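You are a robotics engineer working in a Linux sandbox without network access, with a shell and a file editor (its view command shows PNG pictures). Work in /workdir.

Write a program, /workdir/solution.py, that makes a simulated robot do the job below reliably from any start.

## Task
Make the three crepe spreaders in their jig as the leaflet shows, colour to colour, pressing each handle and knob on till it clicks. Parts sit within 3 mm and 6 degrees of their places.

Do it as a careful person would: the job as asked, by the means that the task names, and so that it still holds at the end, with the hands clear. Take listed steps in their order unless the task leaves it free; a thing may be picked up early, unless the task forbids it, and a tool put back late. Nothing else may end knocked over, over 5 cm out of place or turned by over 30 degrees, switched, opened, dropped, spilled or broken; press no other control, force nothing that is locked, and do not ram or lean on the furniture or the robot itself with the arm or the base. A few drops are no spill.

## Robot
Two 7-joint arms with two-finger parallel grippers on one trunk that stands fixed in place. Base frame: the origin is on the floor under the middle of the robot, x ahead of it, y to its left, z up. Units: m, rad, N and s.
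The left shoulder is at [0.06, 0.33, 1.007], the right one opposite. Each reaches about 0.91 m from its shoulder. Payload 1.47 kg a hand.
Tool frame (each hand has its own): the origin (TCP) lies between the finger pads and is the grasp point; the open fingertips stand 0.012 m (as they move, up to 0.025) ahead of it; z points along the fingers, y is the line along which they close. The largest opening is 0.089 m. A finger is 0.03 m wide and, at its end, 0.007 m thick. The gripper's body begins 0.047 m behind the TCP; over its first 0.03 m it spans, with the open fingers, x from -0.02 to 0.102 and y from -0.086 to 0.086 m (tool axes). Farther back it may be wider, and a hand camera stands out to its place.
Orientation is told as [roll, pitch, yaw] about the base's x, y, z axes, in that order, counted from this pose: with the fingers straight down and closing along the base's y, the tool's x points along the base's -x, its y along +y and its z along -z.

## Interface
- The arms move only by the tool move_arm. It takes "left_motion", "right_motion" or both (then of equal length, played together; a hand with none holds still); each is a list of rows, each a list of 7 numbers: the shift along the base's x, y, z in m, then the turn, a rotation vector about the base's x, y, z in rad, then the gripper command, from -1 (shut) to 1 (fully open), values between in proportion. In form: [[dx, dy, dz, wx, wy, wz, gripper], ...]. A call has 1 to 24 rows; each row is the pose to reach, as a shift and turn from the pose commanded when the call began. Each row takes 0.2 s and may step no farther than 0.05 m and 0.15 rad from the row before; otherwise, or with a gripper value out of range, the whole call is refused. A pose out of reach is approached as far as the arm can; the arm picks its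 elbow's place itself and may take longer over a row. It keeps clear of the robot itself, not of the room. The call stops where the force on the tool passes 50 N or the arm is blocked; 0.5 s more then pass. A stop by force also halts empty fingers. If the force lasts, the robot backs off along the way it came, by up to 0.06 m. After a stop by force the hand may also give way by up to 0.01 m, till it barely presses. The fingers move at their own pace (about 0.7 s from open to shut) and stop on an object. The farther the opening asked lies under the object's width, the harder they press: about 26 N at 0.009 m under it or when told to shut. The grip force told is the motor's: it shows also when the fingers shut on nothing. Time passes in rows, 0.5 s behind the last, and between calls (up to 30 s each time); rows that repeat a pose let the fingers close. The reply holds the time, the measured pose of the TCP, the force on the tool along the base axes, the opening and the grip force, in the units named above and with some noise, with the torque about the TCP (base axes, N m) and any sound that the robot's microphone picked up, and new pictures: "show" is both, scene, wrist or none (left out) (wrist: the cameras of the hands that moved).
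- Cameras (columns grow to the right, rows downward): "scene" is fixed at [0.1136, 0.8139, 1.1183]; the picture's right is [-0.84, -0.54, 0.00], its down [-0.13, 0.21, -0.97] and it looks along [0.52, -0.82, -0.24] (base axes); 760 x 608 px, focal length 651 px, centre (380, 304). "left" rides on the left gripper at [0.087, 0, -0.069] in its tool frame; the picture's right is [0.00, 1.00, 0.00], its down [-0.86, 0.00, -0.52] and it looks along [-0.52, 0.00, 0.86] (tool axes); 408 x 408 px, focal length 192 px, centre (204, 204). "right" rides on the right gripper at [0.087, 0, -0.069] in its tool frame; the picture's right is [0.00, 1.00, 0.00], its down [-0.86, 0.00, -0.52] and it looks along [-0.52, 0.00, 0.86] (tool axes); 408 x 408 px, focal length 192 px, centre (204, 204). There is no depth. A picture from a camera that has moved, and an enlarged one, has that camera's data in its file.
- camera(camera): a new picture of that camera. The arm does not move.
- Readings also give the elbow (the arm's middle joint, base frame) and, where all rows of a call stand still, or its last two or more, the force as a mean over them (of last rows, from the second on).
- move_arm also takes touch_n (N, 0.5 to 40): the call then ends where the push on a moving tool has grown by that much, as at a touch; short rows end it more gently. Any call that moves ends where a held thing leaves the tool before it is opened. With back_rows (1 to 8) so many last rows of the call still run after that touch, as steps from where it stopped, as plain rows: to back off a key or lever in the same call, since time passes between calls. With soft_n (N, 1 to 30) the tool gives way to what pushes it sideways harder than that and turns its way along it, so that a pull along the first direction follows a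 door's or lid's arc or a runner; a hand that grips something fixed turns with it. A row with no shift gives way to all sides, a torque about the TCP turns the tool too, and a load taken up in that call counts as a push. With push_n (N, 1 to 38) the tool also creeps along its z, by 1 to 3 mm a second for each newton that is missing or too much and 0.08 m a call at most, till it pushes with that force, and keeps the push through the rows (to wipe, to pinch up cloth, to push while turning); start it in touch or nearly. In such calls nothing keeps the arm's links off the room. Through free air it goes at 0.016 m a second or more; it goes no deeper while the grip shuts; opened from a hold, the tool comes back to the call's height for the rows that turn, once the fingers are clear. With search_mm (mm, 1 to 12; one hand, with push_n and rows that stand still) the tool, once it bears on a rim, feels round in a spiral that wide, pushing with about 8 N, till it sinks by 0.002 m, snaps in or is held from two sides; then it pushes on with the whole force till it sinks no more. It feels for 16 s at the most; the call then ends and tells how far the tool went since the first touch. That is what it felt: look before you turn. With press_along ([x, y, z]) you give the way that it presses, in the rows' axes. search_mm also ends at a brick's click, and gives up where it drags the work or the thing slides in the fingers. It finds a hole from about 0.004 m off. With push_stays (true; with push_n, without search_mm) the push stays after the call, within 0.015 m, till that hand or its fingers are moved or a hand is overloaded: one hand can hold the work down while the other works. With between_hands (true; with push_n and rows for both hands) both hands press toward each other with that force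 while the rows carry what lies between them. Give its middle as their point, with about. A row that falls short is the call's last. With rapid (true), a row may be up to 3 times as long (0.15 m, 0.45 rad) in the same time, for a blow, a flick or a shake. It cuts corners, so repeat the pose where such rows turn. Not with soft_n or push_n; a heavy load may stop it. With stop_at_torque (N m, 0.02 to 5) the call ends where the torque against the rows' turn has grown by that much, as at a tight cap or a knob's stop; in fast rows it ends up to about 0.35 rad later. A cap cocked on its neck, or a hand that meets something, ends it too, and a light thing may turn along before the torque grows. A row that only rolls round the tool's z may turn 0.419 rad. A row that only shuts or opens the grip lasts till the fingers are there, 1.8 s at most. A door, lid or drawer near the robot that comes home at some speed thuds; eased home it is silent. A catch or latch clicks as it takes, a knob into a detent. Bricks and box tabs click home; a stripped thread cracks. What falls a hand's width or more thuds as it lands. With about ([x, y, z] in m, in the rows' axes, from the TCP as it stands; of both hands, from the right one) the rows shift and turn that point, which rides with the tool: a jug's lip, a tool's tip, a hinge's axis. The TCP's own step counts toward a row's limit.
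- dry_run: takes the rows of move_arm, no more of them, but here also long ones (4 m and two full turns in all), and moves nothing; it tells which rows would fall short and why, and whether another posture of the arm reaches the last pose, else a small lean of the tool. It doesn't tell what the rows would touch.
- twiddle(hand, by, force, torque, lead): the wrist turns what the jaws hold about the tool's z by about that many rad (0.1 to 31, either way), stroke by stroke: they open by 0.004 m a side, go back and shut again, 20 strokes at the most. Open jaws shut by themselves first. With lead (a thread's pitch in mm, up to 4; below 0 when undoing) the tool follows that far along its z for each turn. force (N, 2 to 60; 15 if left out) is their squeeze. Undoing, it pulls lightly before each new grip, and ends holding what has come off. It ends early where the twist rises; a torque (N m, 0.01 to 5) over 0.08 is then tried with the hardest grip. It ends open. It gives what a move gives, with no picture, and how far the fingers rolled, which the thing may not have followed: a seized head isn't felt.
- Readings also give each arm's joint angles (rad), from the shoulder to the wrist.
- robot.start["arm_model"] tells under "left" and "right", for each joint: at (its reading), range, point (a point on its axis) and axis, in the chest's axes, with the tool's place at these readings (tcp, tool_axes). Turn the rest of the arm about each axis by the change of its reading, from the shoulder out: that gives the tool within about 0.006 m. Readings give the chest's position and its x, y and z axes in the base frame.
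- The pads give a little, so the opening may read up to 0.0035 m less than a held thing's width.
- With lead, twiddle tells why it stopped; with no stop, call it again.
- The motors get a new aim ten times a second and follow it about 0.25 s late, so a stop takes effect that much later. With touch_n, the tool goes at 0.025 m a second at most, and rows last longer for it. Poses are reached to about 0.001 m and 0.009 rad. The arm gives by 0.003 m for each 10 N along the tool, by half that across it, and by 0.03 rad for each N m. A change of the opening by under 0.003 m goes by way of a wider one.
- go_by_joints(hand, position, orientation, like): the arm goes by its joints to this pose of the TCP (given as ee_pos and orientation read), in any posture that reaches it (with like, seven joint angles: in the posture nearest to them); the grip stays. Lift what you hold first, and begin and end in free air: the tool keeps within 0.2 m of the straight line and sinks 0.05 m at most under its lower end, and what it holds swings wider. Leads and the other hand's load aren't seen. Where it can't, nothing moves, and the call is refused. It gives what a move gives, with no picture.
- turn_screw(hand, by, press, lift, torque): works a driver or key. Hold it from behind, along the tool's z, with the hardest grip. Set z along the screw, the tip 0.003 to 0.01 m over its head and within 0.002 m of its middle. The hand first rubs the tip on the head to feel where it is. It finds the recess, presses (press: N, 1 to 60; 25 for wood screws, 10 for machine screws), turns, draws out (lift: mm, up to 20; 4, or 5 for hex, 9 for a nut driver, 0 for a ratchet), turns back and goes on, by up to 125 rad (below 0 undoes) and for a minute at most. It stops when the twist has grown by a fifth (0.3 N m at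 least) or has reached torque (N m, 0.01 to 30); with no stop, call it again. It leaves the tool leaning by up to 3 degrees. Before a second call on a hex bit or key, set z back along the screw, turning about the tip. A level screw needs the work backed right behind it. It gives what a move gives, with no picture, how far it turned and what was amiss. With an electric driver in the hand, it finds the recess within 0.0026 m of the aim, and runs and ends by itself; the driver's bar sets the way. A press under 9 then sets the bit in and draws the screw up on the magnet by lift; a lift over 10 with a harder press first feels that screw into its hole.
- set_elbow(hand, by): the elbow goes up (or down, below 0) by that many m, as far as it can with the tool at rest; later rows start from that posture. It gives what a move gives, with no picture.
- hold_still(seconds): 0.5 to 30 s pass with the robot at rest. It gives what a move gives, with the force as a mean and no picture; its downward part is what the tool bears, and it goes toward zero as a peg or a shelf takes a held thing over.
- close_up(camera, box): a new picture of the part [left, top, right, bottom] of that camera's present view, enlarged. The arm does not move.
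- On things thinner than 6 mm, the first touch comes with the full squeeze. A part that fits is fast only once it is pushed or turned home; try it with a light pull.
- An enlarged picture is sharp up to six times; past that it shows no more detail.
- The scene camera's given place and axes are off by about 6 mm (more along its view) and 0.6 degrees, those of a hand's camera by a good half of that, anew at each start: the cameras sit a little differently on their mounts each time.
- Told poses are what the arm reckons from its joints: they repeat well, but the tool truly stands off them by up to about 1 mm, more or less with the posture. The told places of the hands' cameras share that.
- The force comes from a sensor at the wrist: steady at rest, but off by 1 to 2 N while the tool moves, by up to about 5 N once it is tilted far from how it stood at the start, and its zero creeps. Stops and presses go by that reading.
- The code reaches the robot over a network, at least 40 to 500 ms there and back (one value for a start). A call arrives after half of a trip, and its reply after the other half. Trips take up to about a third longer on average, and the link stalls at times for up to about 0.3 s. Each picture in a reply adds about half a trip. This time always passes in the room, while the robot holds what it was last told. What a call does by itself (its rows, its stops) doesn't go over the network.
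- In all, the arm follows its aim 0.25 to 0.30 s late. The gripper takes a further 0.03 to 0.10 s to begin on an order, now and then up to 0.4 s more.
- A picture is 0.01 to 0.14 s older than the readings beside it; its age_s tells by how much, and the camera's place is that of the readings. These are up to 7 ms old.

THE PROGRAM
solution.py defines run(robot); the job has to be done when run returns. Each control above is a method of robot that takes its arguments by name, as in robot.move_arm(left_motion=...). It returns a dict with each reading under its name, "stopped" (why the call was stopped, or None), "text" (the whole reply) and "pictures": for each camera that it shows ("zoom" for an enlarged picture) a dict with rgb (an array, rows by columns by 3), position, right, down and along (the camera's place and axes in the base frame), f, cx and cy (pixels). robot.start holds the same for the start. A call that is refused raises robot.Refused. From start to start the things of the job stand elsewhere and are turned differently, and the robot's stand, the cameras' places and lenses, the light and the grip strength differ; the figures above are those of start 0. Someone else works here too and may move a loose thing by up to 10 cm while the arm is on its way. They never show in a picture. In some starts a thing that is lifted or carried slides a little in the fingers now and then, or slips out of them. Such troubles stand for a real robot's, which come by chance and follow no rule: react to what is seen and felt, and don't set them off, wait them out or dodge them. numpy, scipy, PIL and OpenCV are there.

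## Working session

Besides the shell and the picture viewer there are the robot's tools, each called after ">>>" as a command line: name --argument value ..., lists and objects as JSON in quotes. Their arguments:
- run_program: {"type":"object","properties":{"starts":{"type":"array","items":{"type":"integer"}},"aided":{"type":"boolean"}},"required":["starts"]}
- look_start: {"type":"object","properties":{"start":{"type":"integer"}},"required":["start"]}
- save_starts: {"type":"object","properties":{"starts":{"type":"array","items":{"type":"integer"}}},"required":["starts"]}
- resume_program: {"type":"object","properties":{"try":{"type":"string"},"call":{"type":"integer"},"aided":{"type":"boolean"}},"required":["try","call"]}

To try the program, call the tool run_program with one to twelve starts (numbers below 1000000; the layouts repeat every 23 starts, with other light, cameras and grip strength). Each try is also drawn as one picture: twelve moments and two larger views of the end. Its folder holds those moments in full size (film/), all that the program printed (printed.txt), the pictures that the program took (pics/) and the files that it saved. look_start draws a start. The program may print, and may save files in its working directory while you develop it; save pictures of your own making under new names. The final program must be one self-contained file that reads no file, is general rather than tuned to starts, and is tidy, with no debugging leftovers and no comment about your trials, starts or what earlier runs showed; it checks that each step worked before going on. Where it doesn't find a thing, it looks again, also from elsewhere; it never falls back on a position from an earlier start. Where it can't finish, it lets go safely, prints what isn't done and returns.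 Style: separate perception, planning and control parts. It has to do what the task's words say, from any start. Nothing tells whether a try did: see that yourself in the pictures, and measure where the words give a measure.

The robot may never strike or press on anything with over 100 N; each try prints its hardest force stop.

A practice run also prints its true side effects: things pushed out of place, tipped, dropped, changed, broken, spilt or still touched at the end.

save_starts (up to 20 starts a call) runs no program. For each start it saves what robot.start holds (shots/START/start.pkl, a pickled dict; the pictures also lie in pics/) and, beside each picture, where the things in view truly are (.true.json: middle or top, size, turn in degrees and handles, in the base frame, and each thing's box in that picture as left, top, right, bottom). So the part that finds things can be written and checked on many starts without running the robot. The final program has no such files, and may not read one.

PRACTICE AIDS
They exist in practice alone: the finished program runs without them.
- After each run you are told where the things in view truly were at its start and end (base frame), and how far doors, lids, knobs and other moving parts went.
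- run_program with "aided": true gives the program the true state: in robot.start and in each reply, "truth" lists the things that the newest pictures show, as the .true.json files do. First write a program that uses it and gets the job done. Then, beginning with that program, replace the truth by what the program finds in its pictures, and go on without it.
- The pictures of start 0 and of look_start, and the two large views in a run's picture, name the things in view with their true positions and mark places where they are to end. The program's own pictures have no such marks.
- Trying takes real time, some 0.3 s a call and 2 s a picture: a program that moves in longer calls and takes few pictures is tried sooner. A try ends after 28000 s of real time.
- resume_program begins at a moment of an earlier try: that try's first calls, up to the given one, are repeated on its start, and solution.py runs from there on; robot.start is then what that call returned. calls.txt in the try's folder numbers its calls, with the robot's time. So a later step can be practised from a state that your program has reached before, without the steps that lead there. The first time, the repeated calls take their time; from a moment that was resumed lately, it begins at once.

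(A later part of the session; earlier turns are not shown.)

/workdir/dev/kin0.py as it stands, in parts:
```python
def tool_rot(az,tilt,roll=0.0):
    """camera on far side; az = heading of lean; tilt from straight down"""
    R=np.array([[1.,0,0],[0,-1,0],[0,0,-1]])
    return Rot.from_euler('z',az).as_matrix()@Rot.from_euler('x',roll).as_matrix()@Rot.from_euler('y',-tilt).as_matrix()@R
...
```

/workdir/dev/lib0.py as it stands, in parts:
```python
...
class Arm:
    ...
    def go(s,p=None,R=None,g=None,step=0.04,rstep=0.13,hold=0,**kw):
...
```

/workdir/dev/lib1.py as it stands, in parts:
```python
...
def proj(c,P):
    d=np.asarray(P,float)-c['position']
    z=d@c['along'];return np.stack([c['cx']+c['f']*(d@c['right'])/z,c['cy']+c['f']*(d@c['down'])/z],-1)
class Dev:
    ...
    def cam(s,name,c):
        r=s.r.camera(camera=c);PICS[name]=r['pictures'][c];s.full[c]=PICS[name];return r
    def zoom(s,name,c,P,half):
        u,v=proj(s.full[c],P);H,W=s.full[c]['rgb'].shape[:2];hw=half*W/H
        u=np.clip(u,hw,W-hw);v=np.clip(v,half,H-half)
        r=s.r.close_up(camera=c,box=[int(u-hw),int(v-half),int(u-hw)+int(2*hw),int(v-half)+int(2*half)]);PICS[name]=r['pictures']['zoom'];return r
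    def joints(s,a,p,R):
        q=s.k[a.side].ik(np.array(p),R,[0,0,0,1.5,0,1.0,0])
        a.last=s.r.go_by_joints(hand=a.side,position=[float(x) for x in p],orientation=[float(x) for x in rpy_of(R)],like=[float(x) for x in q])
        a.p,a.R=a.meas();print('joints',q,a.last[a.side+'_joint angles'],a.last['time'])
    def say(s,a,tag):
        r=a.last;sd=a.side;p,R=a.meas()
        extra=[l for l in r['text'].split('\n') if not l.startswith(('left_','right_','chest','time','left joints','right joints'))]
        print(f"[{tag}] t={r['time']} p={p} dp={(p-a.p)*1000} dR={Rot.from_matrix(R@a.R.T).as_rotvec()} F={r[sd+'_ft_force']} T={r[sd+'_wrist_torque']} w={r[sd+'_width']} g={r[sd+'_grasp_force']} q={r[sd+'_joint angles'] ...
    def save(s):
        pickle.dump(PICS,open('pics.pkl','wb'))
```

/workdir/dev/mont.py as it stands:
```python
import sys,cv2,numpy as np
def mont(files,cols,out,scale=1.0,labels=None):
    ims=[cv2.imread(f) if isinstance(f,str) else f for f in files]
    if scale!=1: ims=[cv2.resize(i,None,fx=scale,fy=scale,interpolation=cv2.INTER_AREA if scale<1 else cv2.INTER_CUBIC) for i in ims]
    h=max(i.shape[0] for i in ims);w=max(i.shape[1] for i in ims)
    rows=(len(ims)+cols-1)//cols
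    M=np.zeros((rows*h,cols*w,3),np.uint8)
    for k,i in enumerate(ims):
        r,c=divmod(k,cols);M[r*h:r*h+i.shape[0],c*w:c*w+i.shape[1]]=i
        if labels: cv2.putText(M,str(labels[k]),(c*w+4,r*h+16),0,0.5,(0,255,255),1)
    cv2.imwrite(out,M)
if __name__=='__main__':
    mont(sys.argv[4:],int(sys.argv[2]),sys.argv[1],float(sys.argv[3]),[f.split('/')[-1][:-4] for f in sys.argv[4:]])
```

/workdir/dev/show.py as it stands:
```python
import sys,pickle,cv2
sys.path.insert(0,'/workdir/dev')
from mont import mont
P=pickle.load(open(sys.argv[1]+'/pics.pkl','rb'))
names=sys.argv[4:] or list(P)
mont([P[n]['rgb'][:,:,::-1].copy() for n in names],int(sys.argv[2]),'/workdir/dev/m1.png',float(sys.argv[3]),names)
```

>>> run_program --starts '[0]' --aided true

```text
start 0: the program ran to its end; ended at 52 s after 60 calls; force stops 0; side effects: none; picture: runs/005_start0/film.png
truly, at the start (base frame, m): short spreader bar middle [0.768, 0.23, 0.75], turned -173.0 degrees; medium spreader bar middle [0.446, 0.106, 0.75], turned -25.0 degrees; long spreader bar middle [0.665, 0.173, 0.75], turned -39.0 degrees; short spreader handle middle [0.616, -0.428, 0.821], turned -98.0 degrees; red handle knob middle [0.52, -0.382, 0.755], turned 130.0 degrees; medium spreader handle middle [0.631, -0.329, 0.831], turned -98.0 degrees; green handle knob middle [0.658, -0.505, 0.755], turned -175.0 degrees; long spreader handle middle [0.624, -0.378, 0.841], turned -98.0 degrees; blue handle knob middle [0.448, -0.226, 0.755], turned 148.0 degrees
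truly, at the end (base frame, m): short spreader bar middle [0.768, 0.23, 0.75], turned -173.0 degrees; medium spreader bar middle [0.446, 0.106, 0.75], turned -25.0 degrees; long spreader bar middle [0.665, 0.173, 0.75], turned -39.0 degrees; short spreader handle middle [0.616, -0.428, 0.821], turned -98.0 degrees; red handle knob middle [0.52, -0.382, 0.755], turned 130.0 degrees; medium spreader handle middle [0.631, -0.329, 0.831], turned -98.0 degrees; green handle knob middle [0.658, -0.505, 0.755], turned -175.0 degrees; long spreader handle middle [0.624, -0.378, 0.841], turned -98.0 degrees; blue handle knob middle [0.448, -0.226, 0.755], turned 148.0 degrees; handle stand middle [0.624, -0.378, 0.751], turned -98.0 degrees
93 0.3003 0.9499] dp=[-0.7  0.3 -0.1] dR=[-0.0007 -0.0064 -0.0044] F=[0.0, 0.0, -0.1] T=[0.01, 0.0, 0.0] w=0.0224 g=0.2 q=[-0.113, 0.246, 0.187, 1.787, -0.052, 1.107, 0.656] stop=None []
[g] t=19.5 p=[0.5995 0.2996 0.9503] dp=[-0.5 -0.4  0.3] dR=[-0.0023 -0.0038 -0.0048] F=[0.3, 0.1, 0.1] T=[0.0, 0.05, 0.01] w=0.0224 g=0.0 q=[-0.246, 0.257, 0.335, 1.784, -0.091, 1.112, -0.885] stop=None []
[g] t=21.1 p=[0.5995 0.2998 0.9501] dp=[-0.5 -0.2  0.1] dR=[-0.002  -0.0025 -0.0008] F=[0.0, 0.0, 0.2] T=[0.01, 0.01, 0.0] w=0.0 g=21.3 q=[-0.244, 0.258, 0.333, 1.784, -0.091, 1.112, -0.883] stop=None []
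[g] t=23.1 p=[0.5995 0.2998 0.9501] dp=[-0.5 -0.2  0.1] dR=[-0.002  -0.0025 -0.0008] F=[-0.1, -0.1, 0.1] T=[0.02, -0.01, 0.0] w=0.0446 g=0.1 q=[-0.244, 0.258, 0.333, 1.784, -0.091, 1.112, -0.883] stop=None []
[g] t=25.1 p=[0.5995 0.2998 0.9501] dp=[-0.5 -0.2  0.1] dR=[-0.002  -0.0025 -0.0008] F=[-0.1, 0.0, 0.1] T=[0.0, -0.01, 0.0] w=0.0888 g=0.1 q=[-0.244, 0.258, 0.333, 1.784, -0.091, 1.112, -0.883] stop=None []
[gb] t=27.9 p=[0.4059 0.1063 0.8295] dp=[-0.1  0.3 -0.5] dR=[ 0.0017 -0.001  -0.0006] F=[0.9, 1.4, -1.4] T=[-0.21, -0.01, -0.12] w=0.0888 g=0.1 q=[-0.698, -0.361, 1.386, 2.784, -0.314, 0.014, 1.063] stop=None []
[bb] t=30.9 p=[0.6239 0.1723 0.8293] dp=[-1.1 -0.7 -0.7] dR=[ 0.      0.001  -0.0036] F=[0.8, 1.4, -1.3] T=[-0.2, -0.01, -0.12] w=0.0888 g=0.0 q=[-2.447, -0.407, 2.714, 2.224, -0.218, 0.031, 0.553] stop=None []
[jig] t=38.9 p=[ 0.5605 -0.0798  0.8799] dp=[ 0.5  0.2 -0.1] dR=[ 0.0074 -0.002   0.0035] F=[0.0, 0.7, 0.1] T=[-0.11, 0.03, -0.08] w=0.0888 g=0.2 q=[-0.391, 0.318, 0.911, 2.201, -1.302, 0.494, 1.543] stop=None []
[jig] t=41.3 p=[ 0.5603 -0.1598  0.8799] dp=[ 0.3  0.2 -0.1] dR=[0.0014 0.0009 0.0037] F=[-0.4, 0.1, 0.1] T=[-0.05, -0.02, -0.03] w=0.0888 g=0.0 q=[-1.056, 0.473, 1.232, 2.372, -1.072, 0.141, 0.447] stop=None []
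[jig] t=44.0 p=[ 0.5193 -0.0195  0.8597] dp=[-0.7  0.5 -0.3] dR=[ 0.0012 -0.0038  0.0036] F=[-0.2, 0.4, -0.1] T=[-0.08, 0.01, -0.07] w=0.0888 g=0.2 q=[-0.372, 0.389, 1.007, 2.3, -2.21, 0.546, 2.196] stop=None []
[jig] t=46.7 p=[ 0.5598 -0.0792  0.8799] dp=[-0.2  0.8 -0.1] dR=[ 0.0017 -0.0009  0.001 ] F=[-0.1, 0.4, -0.1] T=[-0.06, -0.02, -0.01] w=0.0888 g=0.1 q=[-0.344, 0.518, 1.016, 1.927, -0.887, 0.974, 1.616] stop=None []
[h] t=51.0 p=[ 0.5601 -0.3695  0.86  ] dp=[0.1 0.5 0. ] dR=[-0.0035 -0.0027  0.0008] F=[-0.1, -0.3, -0.4] T=[-0.05, -0.03, 0.02] w=0.0888 g=0.0 q=[-0.628, 0.796, 0.585, 2.63, 0.021, -1.482, -0.421] stop=None []
```

```bash
cd /workdir; head -8 runs/005_start0/printed.txt | cut -c1-900; python3 dev/show.py runs/005_start0 3 0.85 g_side_open g_side_22 g_front_22 g_front_0 g_front_44 g_front_88
```

```text
joints [ 0.0936 -0.8365  0.172   2.7078 -0.0182  0.6777  0.2583] [0.094, -0.833, 0.171, 2.704, -0.019, 0.682, 0.262] 7.6
joints [ 0.0929 -0.8376  0.1707  2.7082 -0.0185  0.6784  0.2574] [0.093, -0.836, 0.173, 2.704, -0.019, 0.682, 0.26] 11.0
{'stopped': None, 'text': 'right hand would fall short: row 1 (row 1: the arm is stretched; short by 0.247 m and 0.0 rad; no clear posture reaches the last pose from here)', 'right hand would fall short': 'row 1 (row 1: the arm is stretched; short by 0.247 m and 0.0 rad; no clear posture reaches the last pose from here)', 'truth': [{'name': 'short spreader bar', 'centre': [0.768, 0.23, 0.75], 'size': [0.022, 0.12, 0.02], 'yaw': -173.0, 'tilt': 0, 'foot_top_z': [0.74, 0.76]}, {'name': 'medium spreader bar', 'centre': [0.446, 0.106, 0.75], 'size': [0.022, 0.15, 0.02], 'yaw': -25.0, 'tilt': 0, 'foot_top_z': [0.74, 0.76]}, {'name': 'long spreader bar', 'centre': [0.665, 0.173, 0.75], 'size': [0.022, 0.18, 0.02], 'yaw':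 -39.0, 'tilt': 0, 'foot_top_z': [0.74, 0.76]}, {'name': 'short spreader handle', 'centre': [0.616, -0.428, 0.821], 'size': [0.013, 0.013, 0.142], 'yaw': -98.0, 'tilt': 0, 'foo
{'stopped': None, 'text': 'every row is in reach', 'every row is in reach': '', 'truth': [{'name': 'short spreader bar', 'centre': [0.768, 0.23, 0.75], 'size': [0.022, 0.12, 0.02], 'yaw': -173.0, 'tilt': 0, 'foot_top_z': [0.74, 0.76]}, {'name': 'medium spreader bar', 'centre': [0.446, 0.106, 0.75], 'size': [0.022, 0.15, 0.02], 'yaw': -25.0, 'tilt': 0, 'foot_top_z': [0.74, 0.76]}, {'name': 'long spreader bar', 'centre': [0.665, 0.173, 0.75], 'size': [0.022, 0.18, 0.02], 'yaw': -39.0, 'tilt': 0, 'foot_top_z': [0.74, 0.76]}, {'name': 'short spreader handle', 'centre': [0.616, -0.428, 0.821], 'size': [0.013, 0.013, 0.142], 'yaw': -98.0, 'tilt': 0, 'foot_top_z': [0.75, 0.892]}, {'name': 'red handle knob', 'centre': [0.52, -0.382, 0.755], 'size': [0.026, 0.026, 0.029], 'yaw': 130.0, 'tilt': 0, 'foot_top_z': [0.74, 0.769]}, {'name': 'medium spreader handle', 'centre': [0.631, -0.329, 0.831], 's
{'stopped': None, 'text': 'right hand would fall short: row 1 (row 1: the arm would meet the other arm; short by 0.084 m and 0.0 rad; no clear posture reaches the last pose from here; it does with the tool turned by [0.436, 0.0, 0.297] rad about the base axes)', 'right hand would fall short': 'row 1 (row 1: the arm would meet the other arm; short by 0.084 m and 0.0 rad; no clear posture reaches the last pose from here; it does with the tool turned by [0.436, 0.0, 0.297] rad about the base axes)', 'truth': [{'name': 'short spreader bar', 'centre': [0.768, 0.23, 0.75], 'size': [0.022, 0.12, 0.02], 'yaw': -173.0, 'tilt': 0, 'foot_top_z': [0.74, 0.76]}, {'name': 'medium spreader bar', 'centre': [0.446, 0.106, 0.75], 'size':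 [0.022, 0.15, 0.02], 'yaw': -25.0, 'tilt': 0, 'foot_top_z': [0.74, 0.76]}, {'name': 'long spreader bar', 'centre': [0.665, 0.173, 0.75], 'size': [0.022, 0.18, 0.02], 'yaw
[g] t=13.8 p=[0.5996 0.2999 0.9509] dp=[-0.4 -0.1  0.9] dR=[ 0.001  -0.0053 -0.0044] F=[0.1, -0.3, 0.2] T=[0.01, 0.01, 0.0] w=0.0888 g=0.2 q=[-0.112, 0.248, 0.187, 1.784, -0.052, 1.11, 0.658] stop=None []
[g] t=15.9 p=[0.5993 0.3003 0.9499] dp=[-0.7  0.3 -0.1] dR=[-0.0007 -0.0064 -0.0044] F=[0.0, 0.0, -0.1] T=[0.01, 0.0, 0.0] w=0.0224 g=0.2 q=[-0.113, 0.246, 0.187, 1.787, -0.052, 1.107, 0.656] stop=None []
[g] t=19.5 p=[0.5995 0.2996 0.9503] dp=[-0.5 -0.4  0.3] dR=[-0.0023 -0.0038 -0.0048] F=[0.3, 0.1, 0.1] T=[0.0, 0.05, 0.01] w=0.0224 g=0.0 q=[-0.246, 0.257, 0.335, 1.784, -0.091, 1.112, -0.885] stop=None []
```

View /workdir/dev/m1.png

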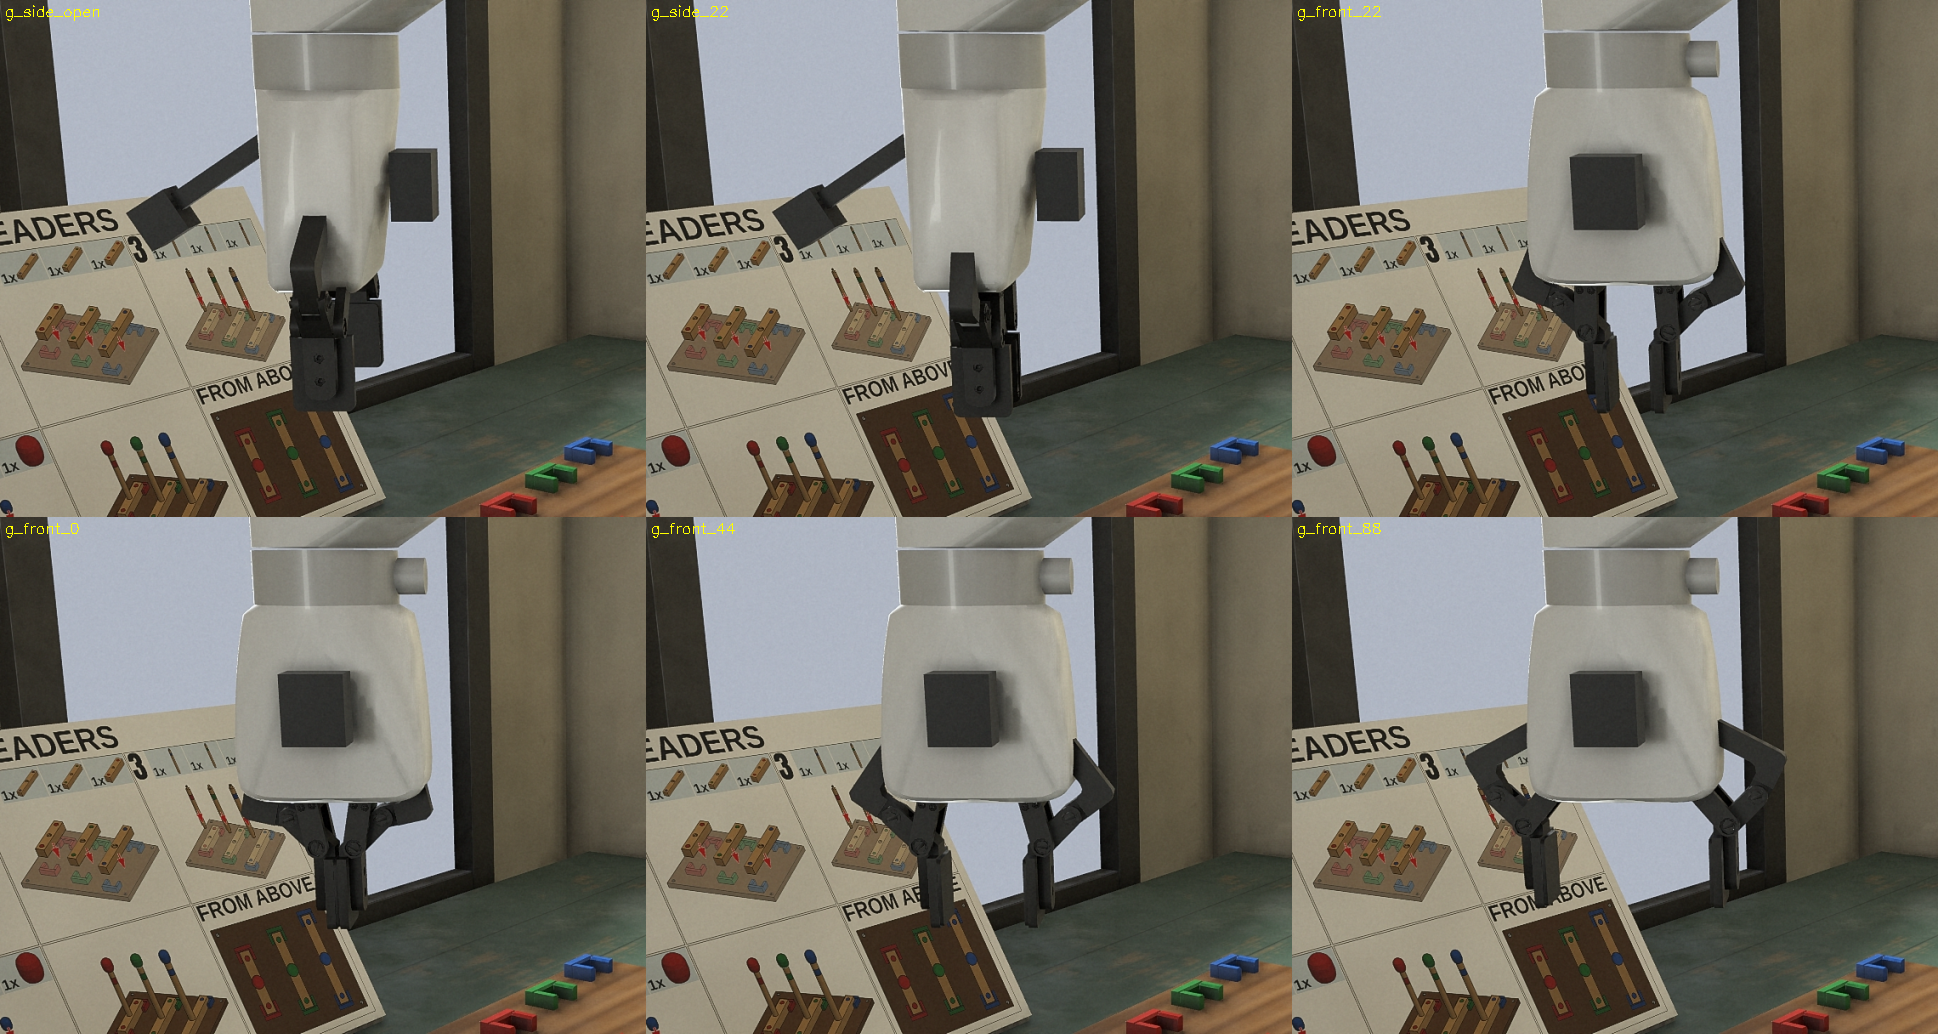

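```bash
cd /workdir; python3 dev/show.py runs/005_start0 5 1 sl sr f_open f_22 f_0 gb gbz bb bbz rbz jig0 jig0a jig0b jig2 jig2a jig2b jig3a h0 h0a h0b
```

```text
(no output)
```

View /workdir/dev/m1.png

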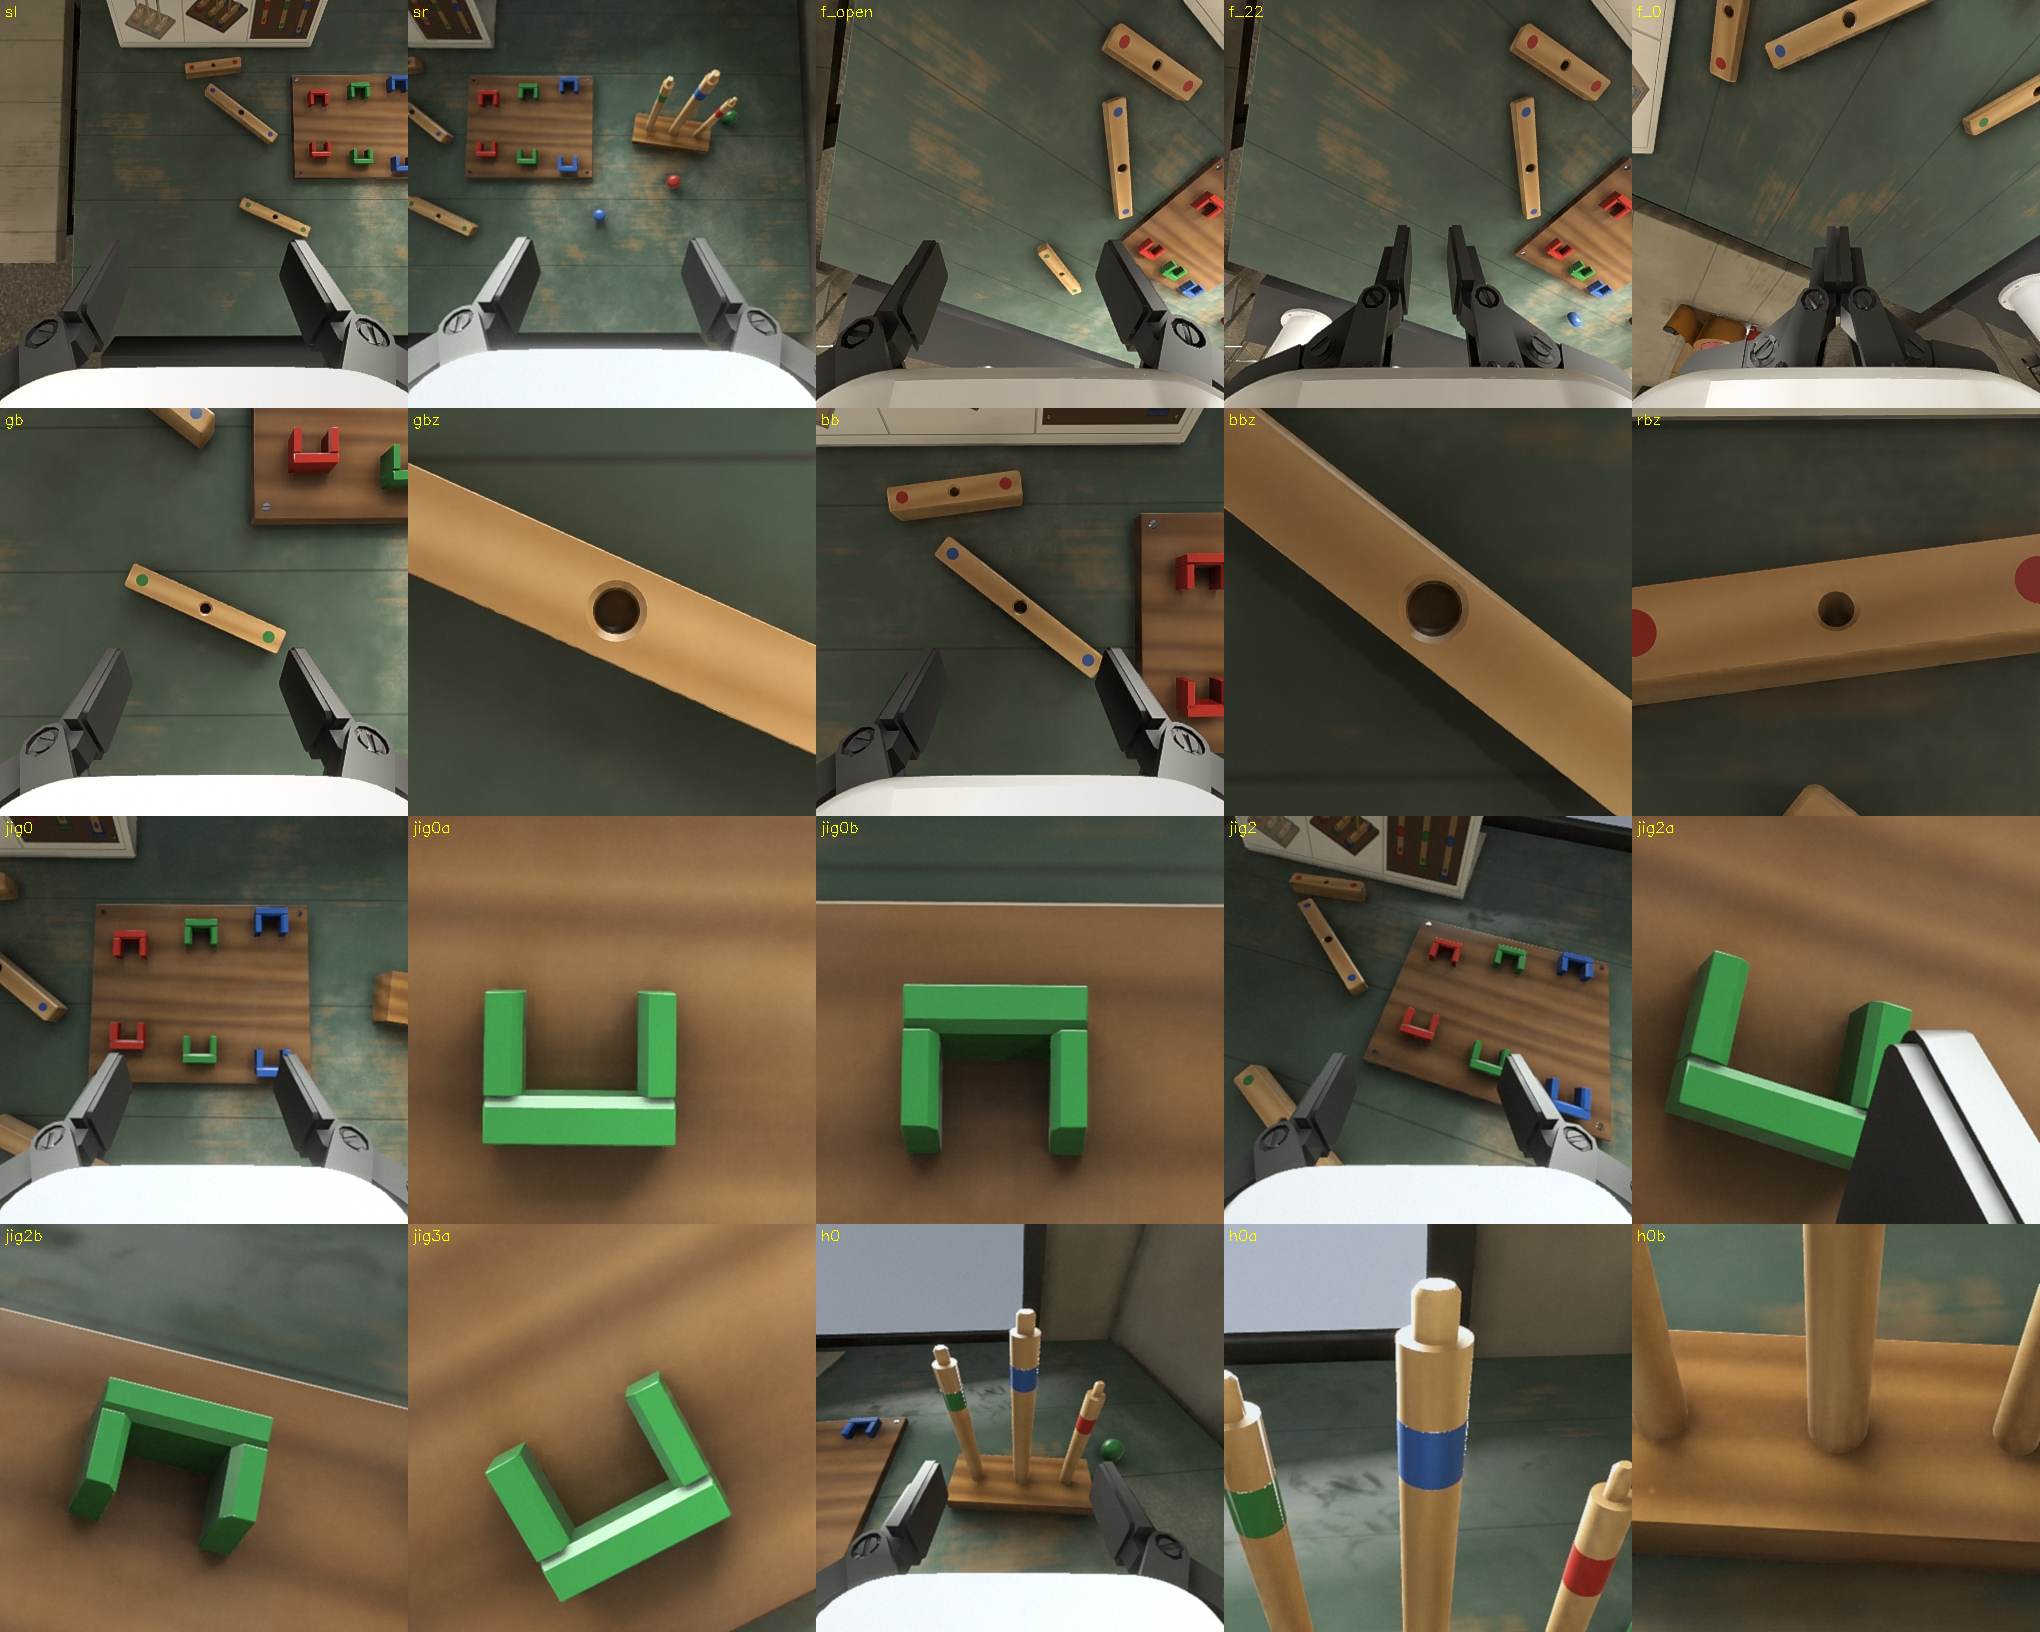

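```bash
cd /workdir; cat > dev/geo.py <<'E'
import pickle,numpy as np,cv2,sys
from scipy.optimize import least_squares
from scipy.ndimage import map_coordinates
np.set_printoptions(precision=4,suppress=True,linewidth=200)
def rv(w): return cv2.Rodrigues(np.asarray(w,float))[0]
def pose(c,m):
    R=np.array([c['right'],c['down'],c['along']]).T
    return c['position']+R@m[:3],R@rv(m[3:])
def proj(c,m,P):
    p,R=pose(c,m);d=(np.asarray(P)-p)@R
    return np.stack([c['cx']+c['f']*d[...,0]/d[...,2]-.5,c['cy']+c['f']*d[...,1]/d[...,2]-.5],-1)
def onplane(c,m,uv,z):
    p,R=pose(c,m);uv=np.asarray(uv,float)
    d=np.stack([(uv[...,0]+.5-c['cx'])/c['f'],(uv[...,1]+.5-c['cy'])/c['f'],np.ones(uv.shape[:-1])],-1)@R.T
    return p+d*((z-p[2])/d[...,2])[...,None]
def ortho(c,m,x,y,z,half,res):
    g=np.arange(-half,half,res)
    P=np.stack(np.broadcast_arrays(x-g[:,None],y-g[None,:],z),-1)
    uv=proj(c,m,P).astype(np.float32)
    return cv2.remap(c['rgb'],uv[...,0],uv[...,1],cv2.INTER_CUBIC)
def score(rgb):
    L=np.log(rgb.astype(np.float32)+8);R,G,B=L[...,0],L[...,1],L[...,2]
    return {'red':R-G-0.7*np.maximum(G-B,0)-np.maximum(B-G,0),'green':G-np.maximum(R,B),'blue':B-np.maximum(R,G)}
def edges(img,uv,n,r):
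    t=np.arange(-r,r+.01,.5)
    X=uv[:,None]+t[None,:,None]*n[:,None]
    pr=np.stack([map_coordinates(img[...,k].astype(float),[X[...,1],X[...,0]],order=1,mode='nearest') for k in range(3)],-1)
    return t,pr
E
cat > dev/g1.py <<'E'
from geo import *
P=pickle.load(open('../runs/005_start0/pics.pkl','rb'))
bars={'red':(0.768,0.23,-173,.12),'green':(.446,.106,-25,.15),'blue':(.665,.173,-39,.18)}
obs=[];m=np.zeros(6)
for n in['sl','f_open','f_22','f_0','gb','bb','rb']:
    c=P[n];S=score(cv2.GaussianBlur(c['rgb'],(0,0),0.6))
    for bi,(col,(x,y,a,L)) in enumerate(bars.items()):
        a=np.radians(a+90)
        k,lab,st,cen=cv2.connectedComponentsWithStats((S[col]>{'red':.4,'green':.25,'blue':.1}[col]).astype(np.uint8))
        for s in(-1,1):
            uv=proj(c,m,[x+s*(L/2-.013)*np.cos(a),y+s*(L/2-.013)*np.sin(a),.76])
            d=np.linalg.norm(cen-uv,axis=1);d[0]=99;d[st[:,4]<6]=99;i=d.argmin()
            if d[i]<12 and 5<uv.min() and uv.max()<400:
                obs.append((n,bi,s,cen[i]))
def res(v):
    r=[]
    for n,bi,s,uv in obs:
        x,y,a,h=v[6+4*bi:10+4*bi]
        r+=list(proj(P[n],v[:6],[x+s*h*np.cos(a),y+s*h*np.sin(a),.76])-uv)
    return np.array(r)
v0=np.r_[np.zeros(6),np.ravel([(x,y,np.radians(a+90),L/2-.013) for x,y,a,L in bars.values()])]
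f=least_squares(res,v0,loss='soft_l1',f_scale=.3,x_scale=.001)
print(len(obs),f.x[:6]);print(f.x[6:].reshape(3,4),np.degrees(f.x[8::4])-90);print(np.round(f.fun,2))
m=f.x[:6];np.save('mL.npy',m)
from mont import mont
ims=[cv2.resize(ortho(P[n],m,*f.x[6+4*i:8+4*i],.76,.02,.0001)[:,:,::-1],None,fx=1,fy=1) for n,i in(('rbz',0),('gbz',1),('bbz',2))]
for n,i in(('rbz',0),('gbz',1),('bbz',2)):
    im=ortho(P[n],m,*f.x[6+4*i:8+4*i],.76,.02,.0001).astype(float)
    k,lab,st,cen=cv2.connectedComponentsWithStats((im[...,0]<0.62*np.median(im[130:270,130:270,0][im[130:270,130:270,0]>110])).astype(np.uint8));j=lab[200,200]
    print(n,(cen[j]-200)*.1,2*np.sqrt(st[j,4]/np.pi)*.1)
mont(ims,3,'m1.png')
E
cd dev; python3 g1.py
```

```text
26 [-0.0008  0.0002  0.0038 -0.0008 -0.001   0.0042]
[[ 0.7686  0.2309 -1.4471  0.046 ]
 [ 0.4461  0.1065  1.1406  0.0612]
 [ 0.6655  0.1731  0.8968  0.0761]] [-172.9126  -24.6494  -38.6176]
[ 0.26 -0.06 -0.02 -0.21  0.1  -0.16 -0.03 -0.33  0.16 -0.27  0.06  0.14 -0.23  0.13  0.22 -0.09  0.08  0.2   0.09  0.12 -0.29  0.12  0.11 -0.2   0.05  0.25  0.16  0.33  0.03 -0.03 -0.11  0.22 -0.04
  0.06 -0.04 -0.   -0.22  0.16 -0.36 -0.28 -0.11 -0.27  0.17  0.21 -0.12 -0.13  0.09 -0.16  0.25 -0.26  0.03  0.01]
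rbz [-0.0245  1.0137] 8.145459635658957
gbz [ 0.1974 -0.0156] 10.110176588533896
bbz [-0.0942 -0.0037] 11.99854971749523
```

```bash
cd /workdir/dev; cat > g2.py <<'E'
from geo import *
from mont import mont
P=pickle.load(open('../runs/005_start0/pics.pkl','rb'))
LEN={'red':.12,'green':.15,'blue':.18}
def prisms(sh,col,end):
    a,e,w,sl,zt,zb,ch,pitch=sh
    y0={'red':pitch,'green':0,'blue':-pitch}[col];X=LEN[col]/2+e
    prof=[(0,zb),(0,zt),(w-ch,zt),(w,zt-ch),(w,zb)]
    out=[np.array([[end*(X-d),y0+s*a,z] for s in(-1,1) for d,z in prof])]
    for s in(-1,1): out.append(np.array([[end*xx,y0+s*(a-d),z] for xx in(X-w,X-sl) for d,z in prof]))
    return out
ED=[(i,i+5) for i in range(5)]+[(k+i,k+(i+1)%5) for k in(0,5) for i in range(5)]
def world(j,Q):
    c,s=np.cos(j[2]),np.sin(j[2]);return Q@np.array([[c,s,0],[-s,c,0],[0,0,1]])+[j[0],j[1],0]
def unpack(v): return v[:6],v[6:9],v[9:]
v=np.r_[np.zeros(6),.65,-.08,0,.02,.009,.008,.032,.764,.752,.0025,.08]
c=P['jig0'];S=score(c['rgb']);
for col in LEN:
    k,lab,st,cen=cv2.connectedComponentsWithStats((S[col]>.45).astype(np.uint8))
    print(col,[onplane(c,np.zeros(6),cen[i],.762)[:2] for i in range(1,k) if st[i,4]>100])
names=[n for n in P if n.startswith('jig')]
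v[6:8]=float(sys.argv[1]),float(sys.argv[2])
for it,rad in enumerate([.005,.004,.002,.001,.001,.0008,.0008]):
    m,j,sh=unpack(v);obs=[];vis=[]
    for n in names:
        c=P[n];im=c['rgb'][:,:,::-1].copy()
        for col in LEN:
            for end in(-1,1):
                pr=[proj(c,m,world(j,q)) for q in prisms(sh,col,end)]
                hulls=[cv2.convexHull(p.astype(np.float32)) for p in pr]
                ins=lambda u:max(cv2.pointPolygonTest(h,(float(u[0]),float(u[1])),True) for h in hulls)
                r=max(2,rad*c['f']/.22)
                for pi,p in enumerate(pr):
                    for a,b in ED:
                        d=p[b]-p[a];l=np.linalg.norm(d)
                        if l<6: continue
                        nn=np.array([d[1],-d[0]])/l
                        for t in np.arange(3,l-2.9,max(3,l/8))/l:
                            u=p[a]+t*d
                            if u.min()<r+4 or u.max()>403-r: continue
                            for sg in(-1,1):
                                if abs(ins(u))<.02 and ins(u+sg*nn*2)<-1.8:
                                    tt,prf=edges(c['rgb'],u[None],sg*nn[None],int(r)+3);prf=prf[0]
                                    s=score(prf)[col];g=np.linalg.norm(np.gradient(prf,axis=0),axis=1)
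                                    ok=np.zeros(len(tt),bool);ok[4:-4]=(s[:-8]>.35)&(s[8:]<.2)&(prf[8:,0]>prf[8:,2]*1.3)
                                    if not ok.any(): continue
                                    i=(g*ok).argmax();w=g[i-2:i+3]**2;e=(tt[i-2:i+3]*w).sum()/w.sum()
                                    obs.append((n,col,end,pi,a,b,t,u+sg*nn*e,sg*nn))
                                    im[int(round(obs[-1][7][1])),int(round(obs[-1][7][0]))]=255
        vis.append(im)
    def res(v):
        m,j,sh=unpack(v);cache={};r=[]
        for n,col,end,pi,a,b,t,u,nn in obs:
            k=(n,col,end)
            if k not in cache: cache[k]=[proj(P[n],m,world(j,q)) for q in prisms(sh,col,end)]
            p=cache[k][pi];r.append((p[a]*(1-t)+p[b]*t-u)@nn*220/P[n]['f'])
        return np.r_[r,(v[9:]-[.02,.009,.008,.032,.764,.752,.0025,.08])*(1e3 if it<2 else 30)]
    f=least_squares(res,v,loss='soft_l1',f_scale=.2,x_scale=.001);v=f.x
    print(len(obs),np.median(np.abs(f.fun)),v)
np.save('mR.npy',v[:6])
mont(vis,4,'m1.png')
E
python3 g2.py 0.65 -0.08 2>&1 | head -3
```

```text
red [array([0.6978, 0.0105]), array([0.5834, 0.0115])]
green [array([ 0.7133, -0.0748]), array([ 0.5586, -0.0734])]
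blue [array([ 0.7268, -0.1592]), array([ 0.5593, -0.1418]), array([ 0.5432, -0.1504])]
```

```bash
cd /workdir/dev; sed -i 's/,.0025,.08\]/,.0025,.085]/g' g2.py; python3 g2.py 0.639 -0.074 2>&1 | tail -7
```

```text
1191 0.2673298033176512 [-0.001   0.0005 -0.0013 -0.0028  0.006  -0.0078  0.6394 -0.0738  0.0003  0.0188  0.0094  0.0072  0.0292  0.7656  0.752   0.0026  0.085 ]
1194 0.2510738142000404 [-0.0011  0.0006 -0.0012 -0.002   0.0062 -0.0074  0.6395 -0.0738 -0.0004  0.0188  0.0093  0.0072  0.0291  0.7657  0.7518  0.0027  0.085 ]
1193 0.25226963002268904 [-0.0009  0.0007 -0.0016 -0.0018  0.006  -0.0084  0.6395 -0.074   0.0005  0.0188  0.0092  0.0072  0.0291  0.7662  0.7522  0.0028  0.085 ]
1184 0.24075461695151004 [-0.001   0.0007 -0.0015 -0.0019  0.0062 -0.0077  0.6395 -0.0739 -0.0002  0.0188  0.0093  0.0072  0.0292  0.766   0.7521  0.0027  0.085 ]
1180 0.22906372032306377 [-0.0009  0.0006 -0.0016 -0.002   0.0063 -0.0082  0.6395 -0.074   0.0003  0.0188  0.0093  0.0072  0.0292  0.7662  0.7523  0.0027  0.085 ]
1169 0.21629798702939326 [-0.0008  0.0007 -0.0017 -0.0018  0.006  -0.0084  0.6394 -0.074   0.0006  0.0187  0.0094  0.0071  0.0292  0.7662  0.7524  0.0025  0.085 ]
1167 0.2162785572476675 [-0.0006  0.0006 -0.002  -0.002   0.0059 -0.0093  0.6394 -0.0741  0.0014  0.0187  0.0093  0.0071  0.0293  0.7666  0.7528  0.0025  0.085 ]
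```

View /workdir/dev/m1.png

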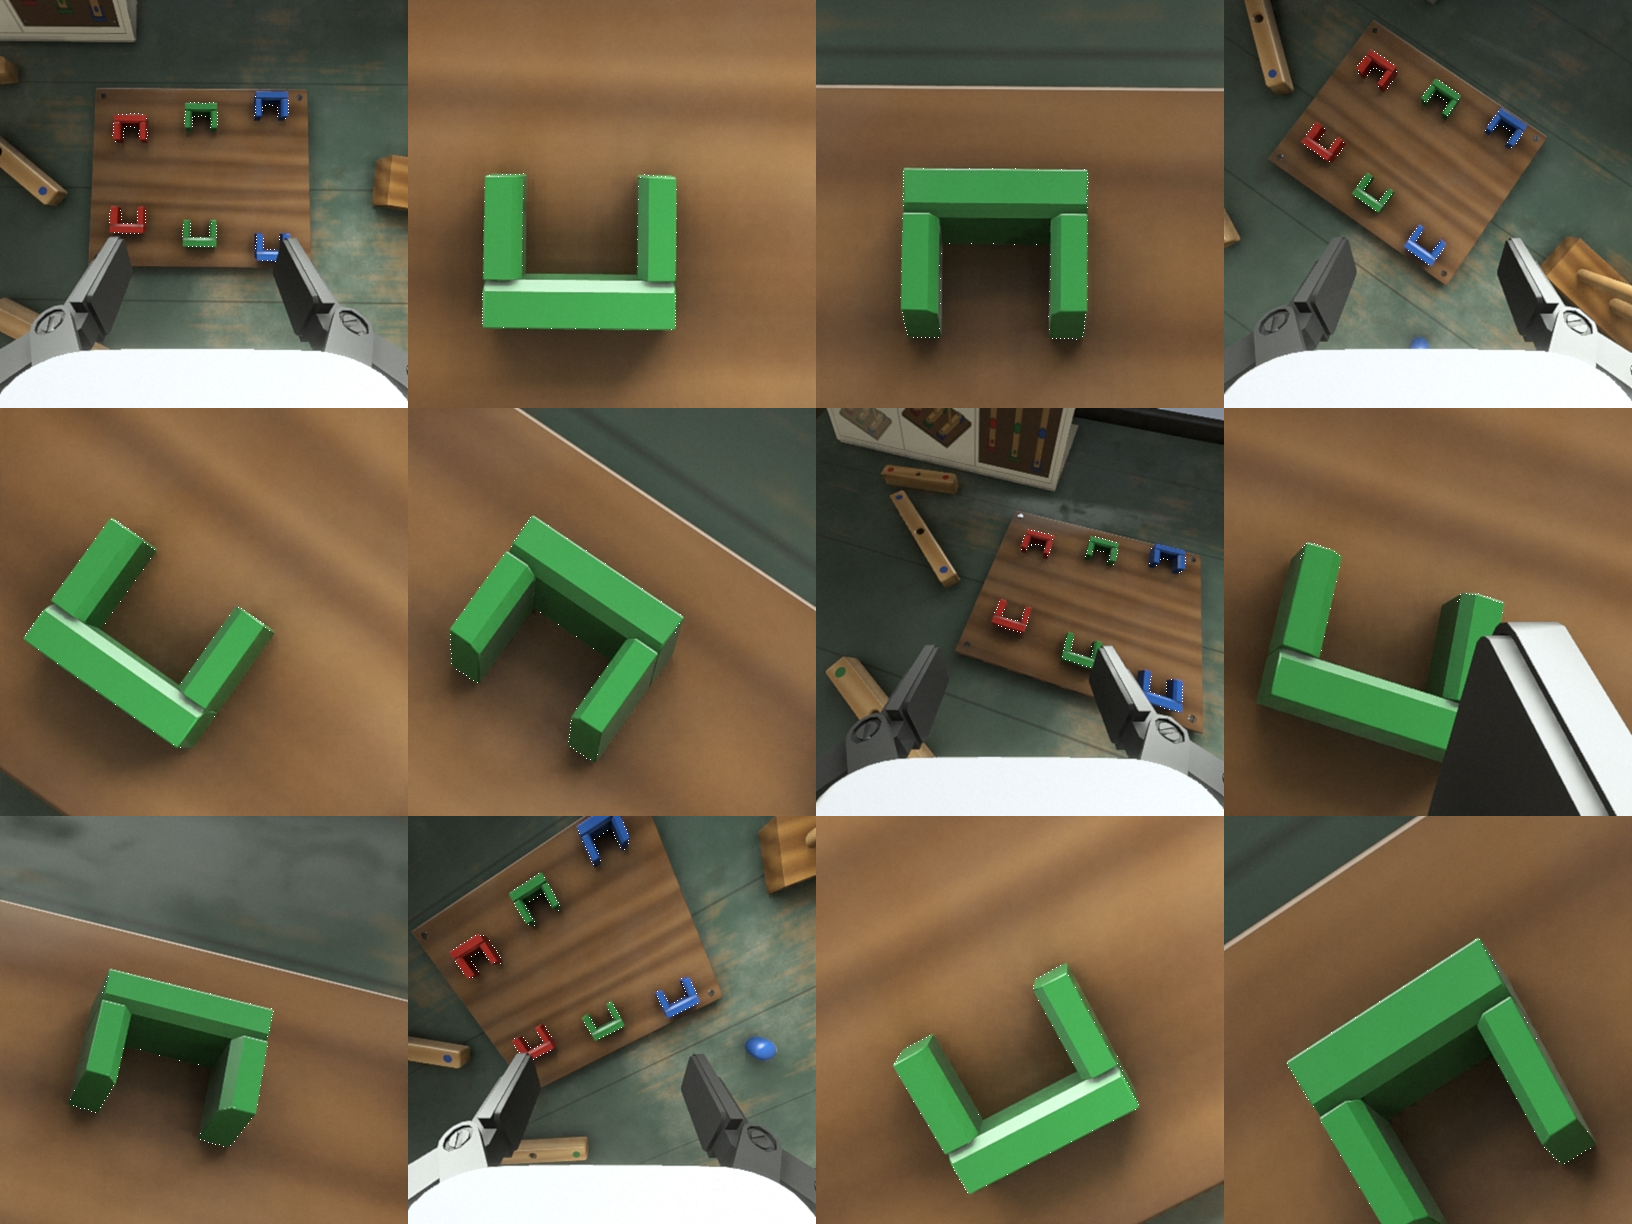

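```bash
cd /workdir; grep -o '{"name": "leaflet[^}]*}' shots/15/pics/*.true.json | head -1; cd dev; python3 - <<'E'
from geo import *
P=pickle.load(open('../runs/005_start0/pics.pkl','rb'));m=np.load('mL.npy')
print(onplane(P['sl'],m,[[120,46],[311,46]],.74),onplane(P['bb'],m,[[10,37],[372,35]],.74))
E
cd ..; cat dev/lib0.py dev/kin0.py dev/lib1.py > solution.py; cat >> solution.py <<'E'
def gw(w): return float(np.clip(w/0.0888*2-1,-1,1))
JIG={'red':(0.6394,0.011),'green':(0.6394,-0.074),'blue':(0.6394,-0.159)}
def run(robot):
    d=Dev(robot);L=d.L;R=d.R
    try:
        L.go([0.4,0.25,1.1]);R.go([0.35,-0.45,1.1])
        d.joints(L,[0.45,0.2,1.0],tool_rot(0,0.5));d.joints(R,[0.42,-0.4,1.05],tool_rot(0,0.6))
        for col,(x,y,az,t) in {'green':(.4461,.1065,1.1406,.5),'blue':(.6655,.1731,.8968,.5),'red':(.7686,.2309,-1.4471,.5)}.items():
            L.go(L.p+[0,0,.08])
            L.go([x-0.02*(col=='red'),y,0.85],tool_rot(az,t),g=gw(0.04));d.say(L,'over')
            L.go([x,y,0.80],touch_n=6);d.say(L,'over2')
            L.go([x,y,0.773],touch_n=6);d.say(L,'down')
            L.go(g=-1,hold=1);d.say(L,'shut')
            L.go([x-0.02*(col=='red'),y,0.82]);d.say(L,'up');d.cam('in_'+col,'left')
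            L.go([*JIG[col],0.82],tool_rot(0,t));d.say(L,'at jig')
            L.go([*JIG[col],0.804]);d.cam('pre_'+col,'left')
            L.go([*JIG[col],0.780],touch_n=8,step=.004);d.say(L,'placed')
            L.go(g=gw(0.04),hold=1);d.say(L,'open');L.go(L.p+[0,0,.04]);d.cam('post_'+col,'left')
        L.go([0.45,0.35,1.0],tool_rot(0,0.6))
        d.cam('sc','scene')
        for col,(x,y,Lh) in {'red':(0.616,-0.428,.142),'green':(.631,-.329,.162),'blue':(.624,-.378,.182)}.items():
            az=-0.14;t=1.3;T=tool_rot(az,t);f=np.array([np.cos(az),np.sin(az),0])
            G=np.array([x,y,0.835])-0.006*T[:,2]
            R.go(G-0.07*f+[0,0,0.03],T,g=gw(.04));R.go(G-0.05*f);d.say(R,'pre');d.cam('hpre_'+col,'right')
            R.go(G,step=.01);R.go(g=-1,hold=1);d.say(R,'shut');d.cam('hg_'+col,'right')
            R.go(G+[0,0,.05],step=.01);d.say(R,'lift');d.cam('hl_'+col,'right');d.zoom('hlz_'+col,'right',[x,y,.81],34);d.zoom('hls_'+col,'scene',[x,y,.83],50)
            R.go(R.p-0.1*f)
            T=tool_rot(0.3,t);G=np.array([*JIG[col],0.835+0.022+0.006])-0.006*T[:,2]
            R.go(G+[-.1,0,.02],T);R.go(G+[0,0,.02]);R.go(G,hold=1);d.say(R,'over');d.cam('ho_'+col,'right');d.zoom('hoz_'+col,'right',[*JIG[col],.775],34);d.zoom('hos_'+col,'scene',[*JIG[col],.79],50)
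            for k in range(14):
                R.go(R.p-[0,0,.002],hold=2);d.say(R,'press')
                if 'click' in R.last['text'] or R.last['right_ft_force'][2]>32: break
            R.go(g=gw(.04),hold=1);d.say(R,'open');R.go(R.p-0.06*np.array([np.cos(.3),np.sin(.3),0]));d.cam('hd_'+col,'right');d.zoom('hds_'+col,'scene',[*JIG[col],.85],70)
            R.go([0.48,-0.2,0.88])
    finally: d.save()
E
```

```text
[[0.828  0.4377 0.74  ]
 [0.8255 0.0104 0.74  ]] [[0.8263 0.3622 0.74  ]
 [0.8244 0.0075 0.74  ]]
```

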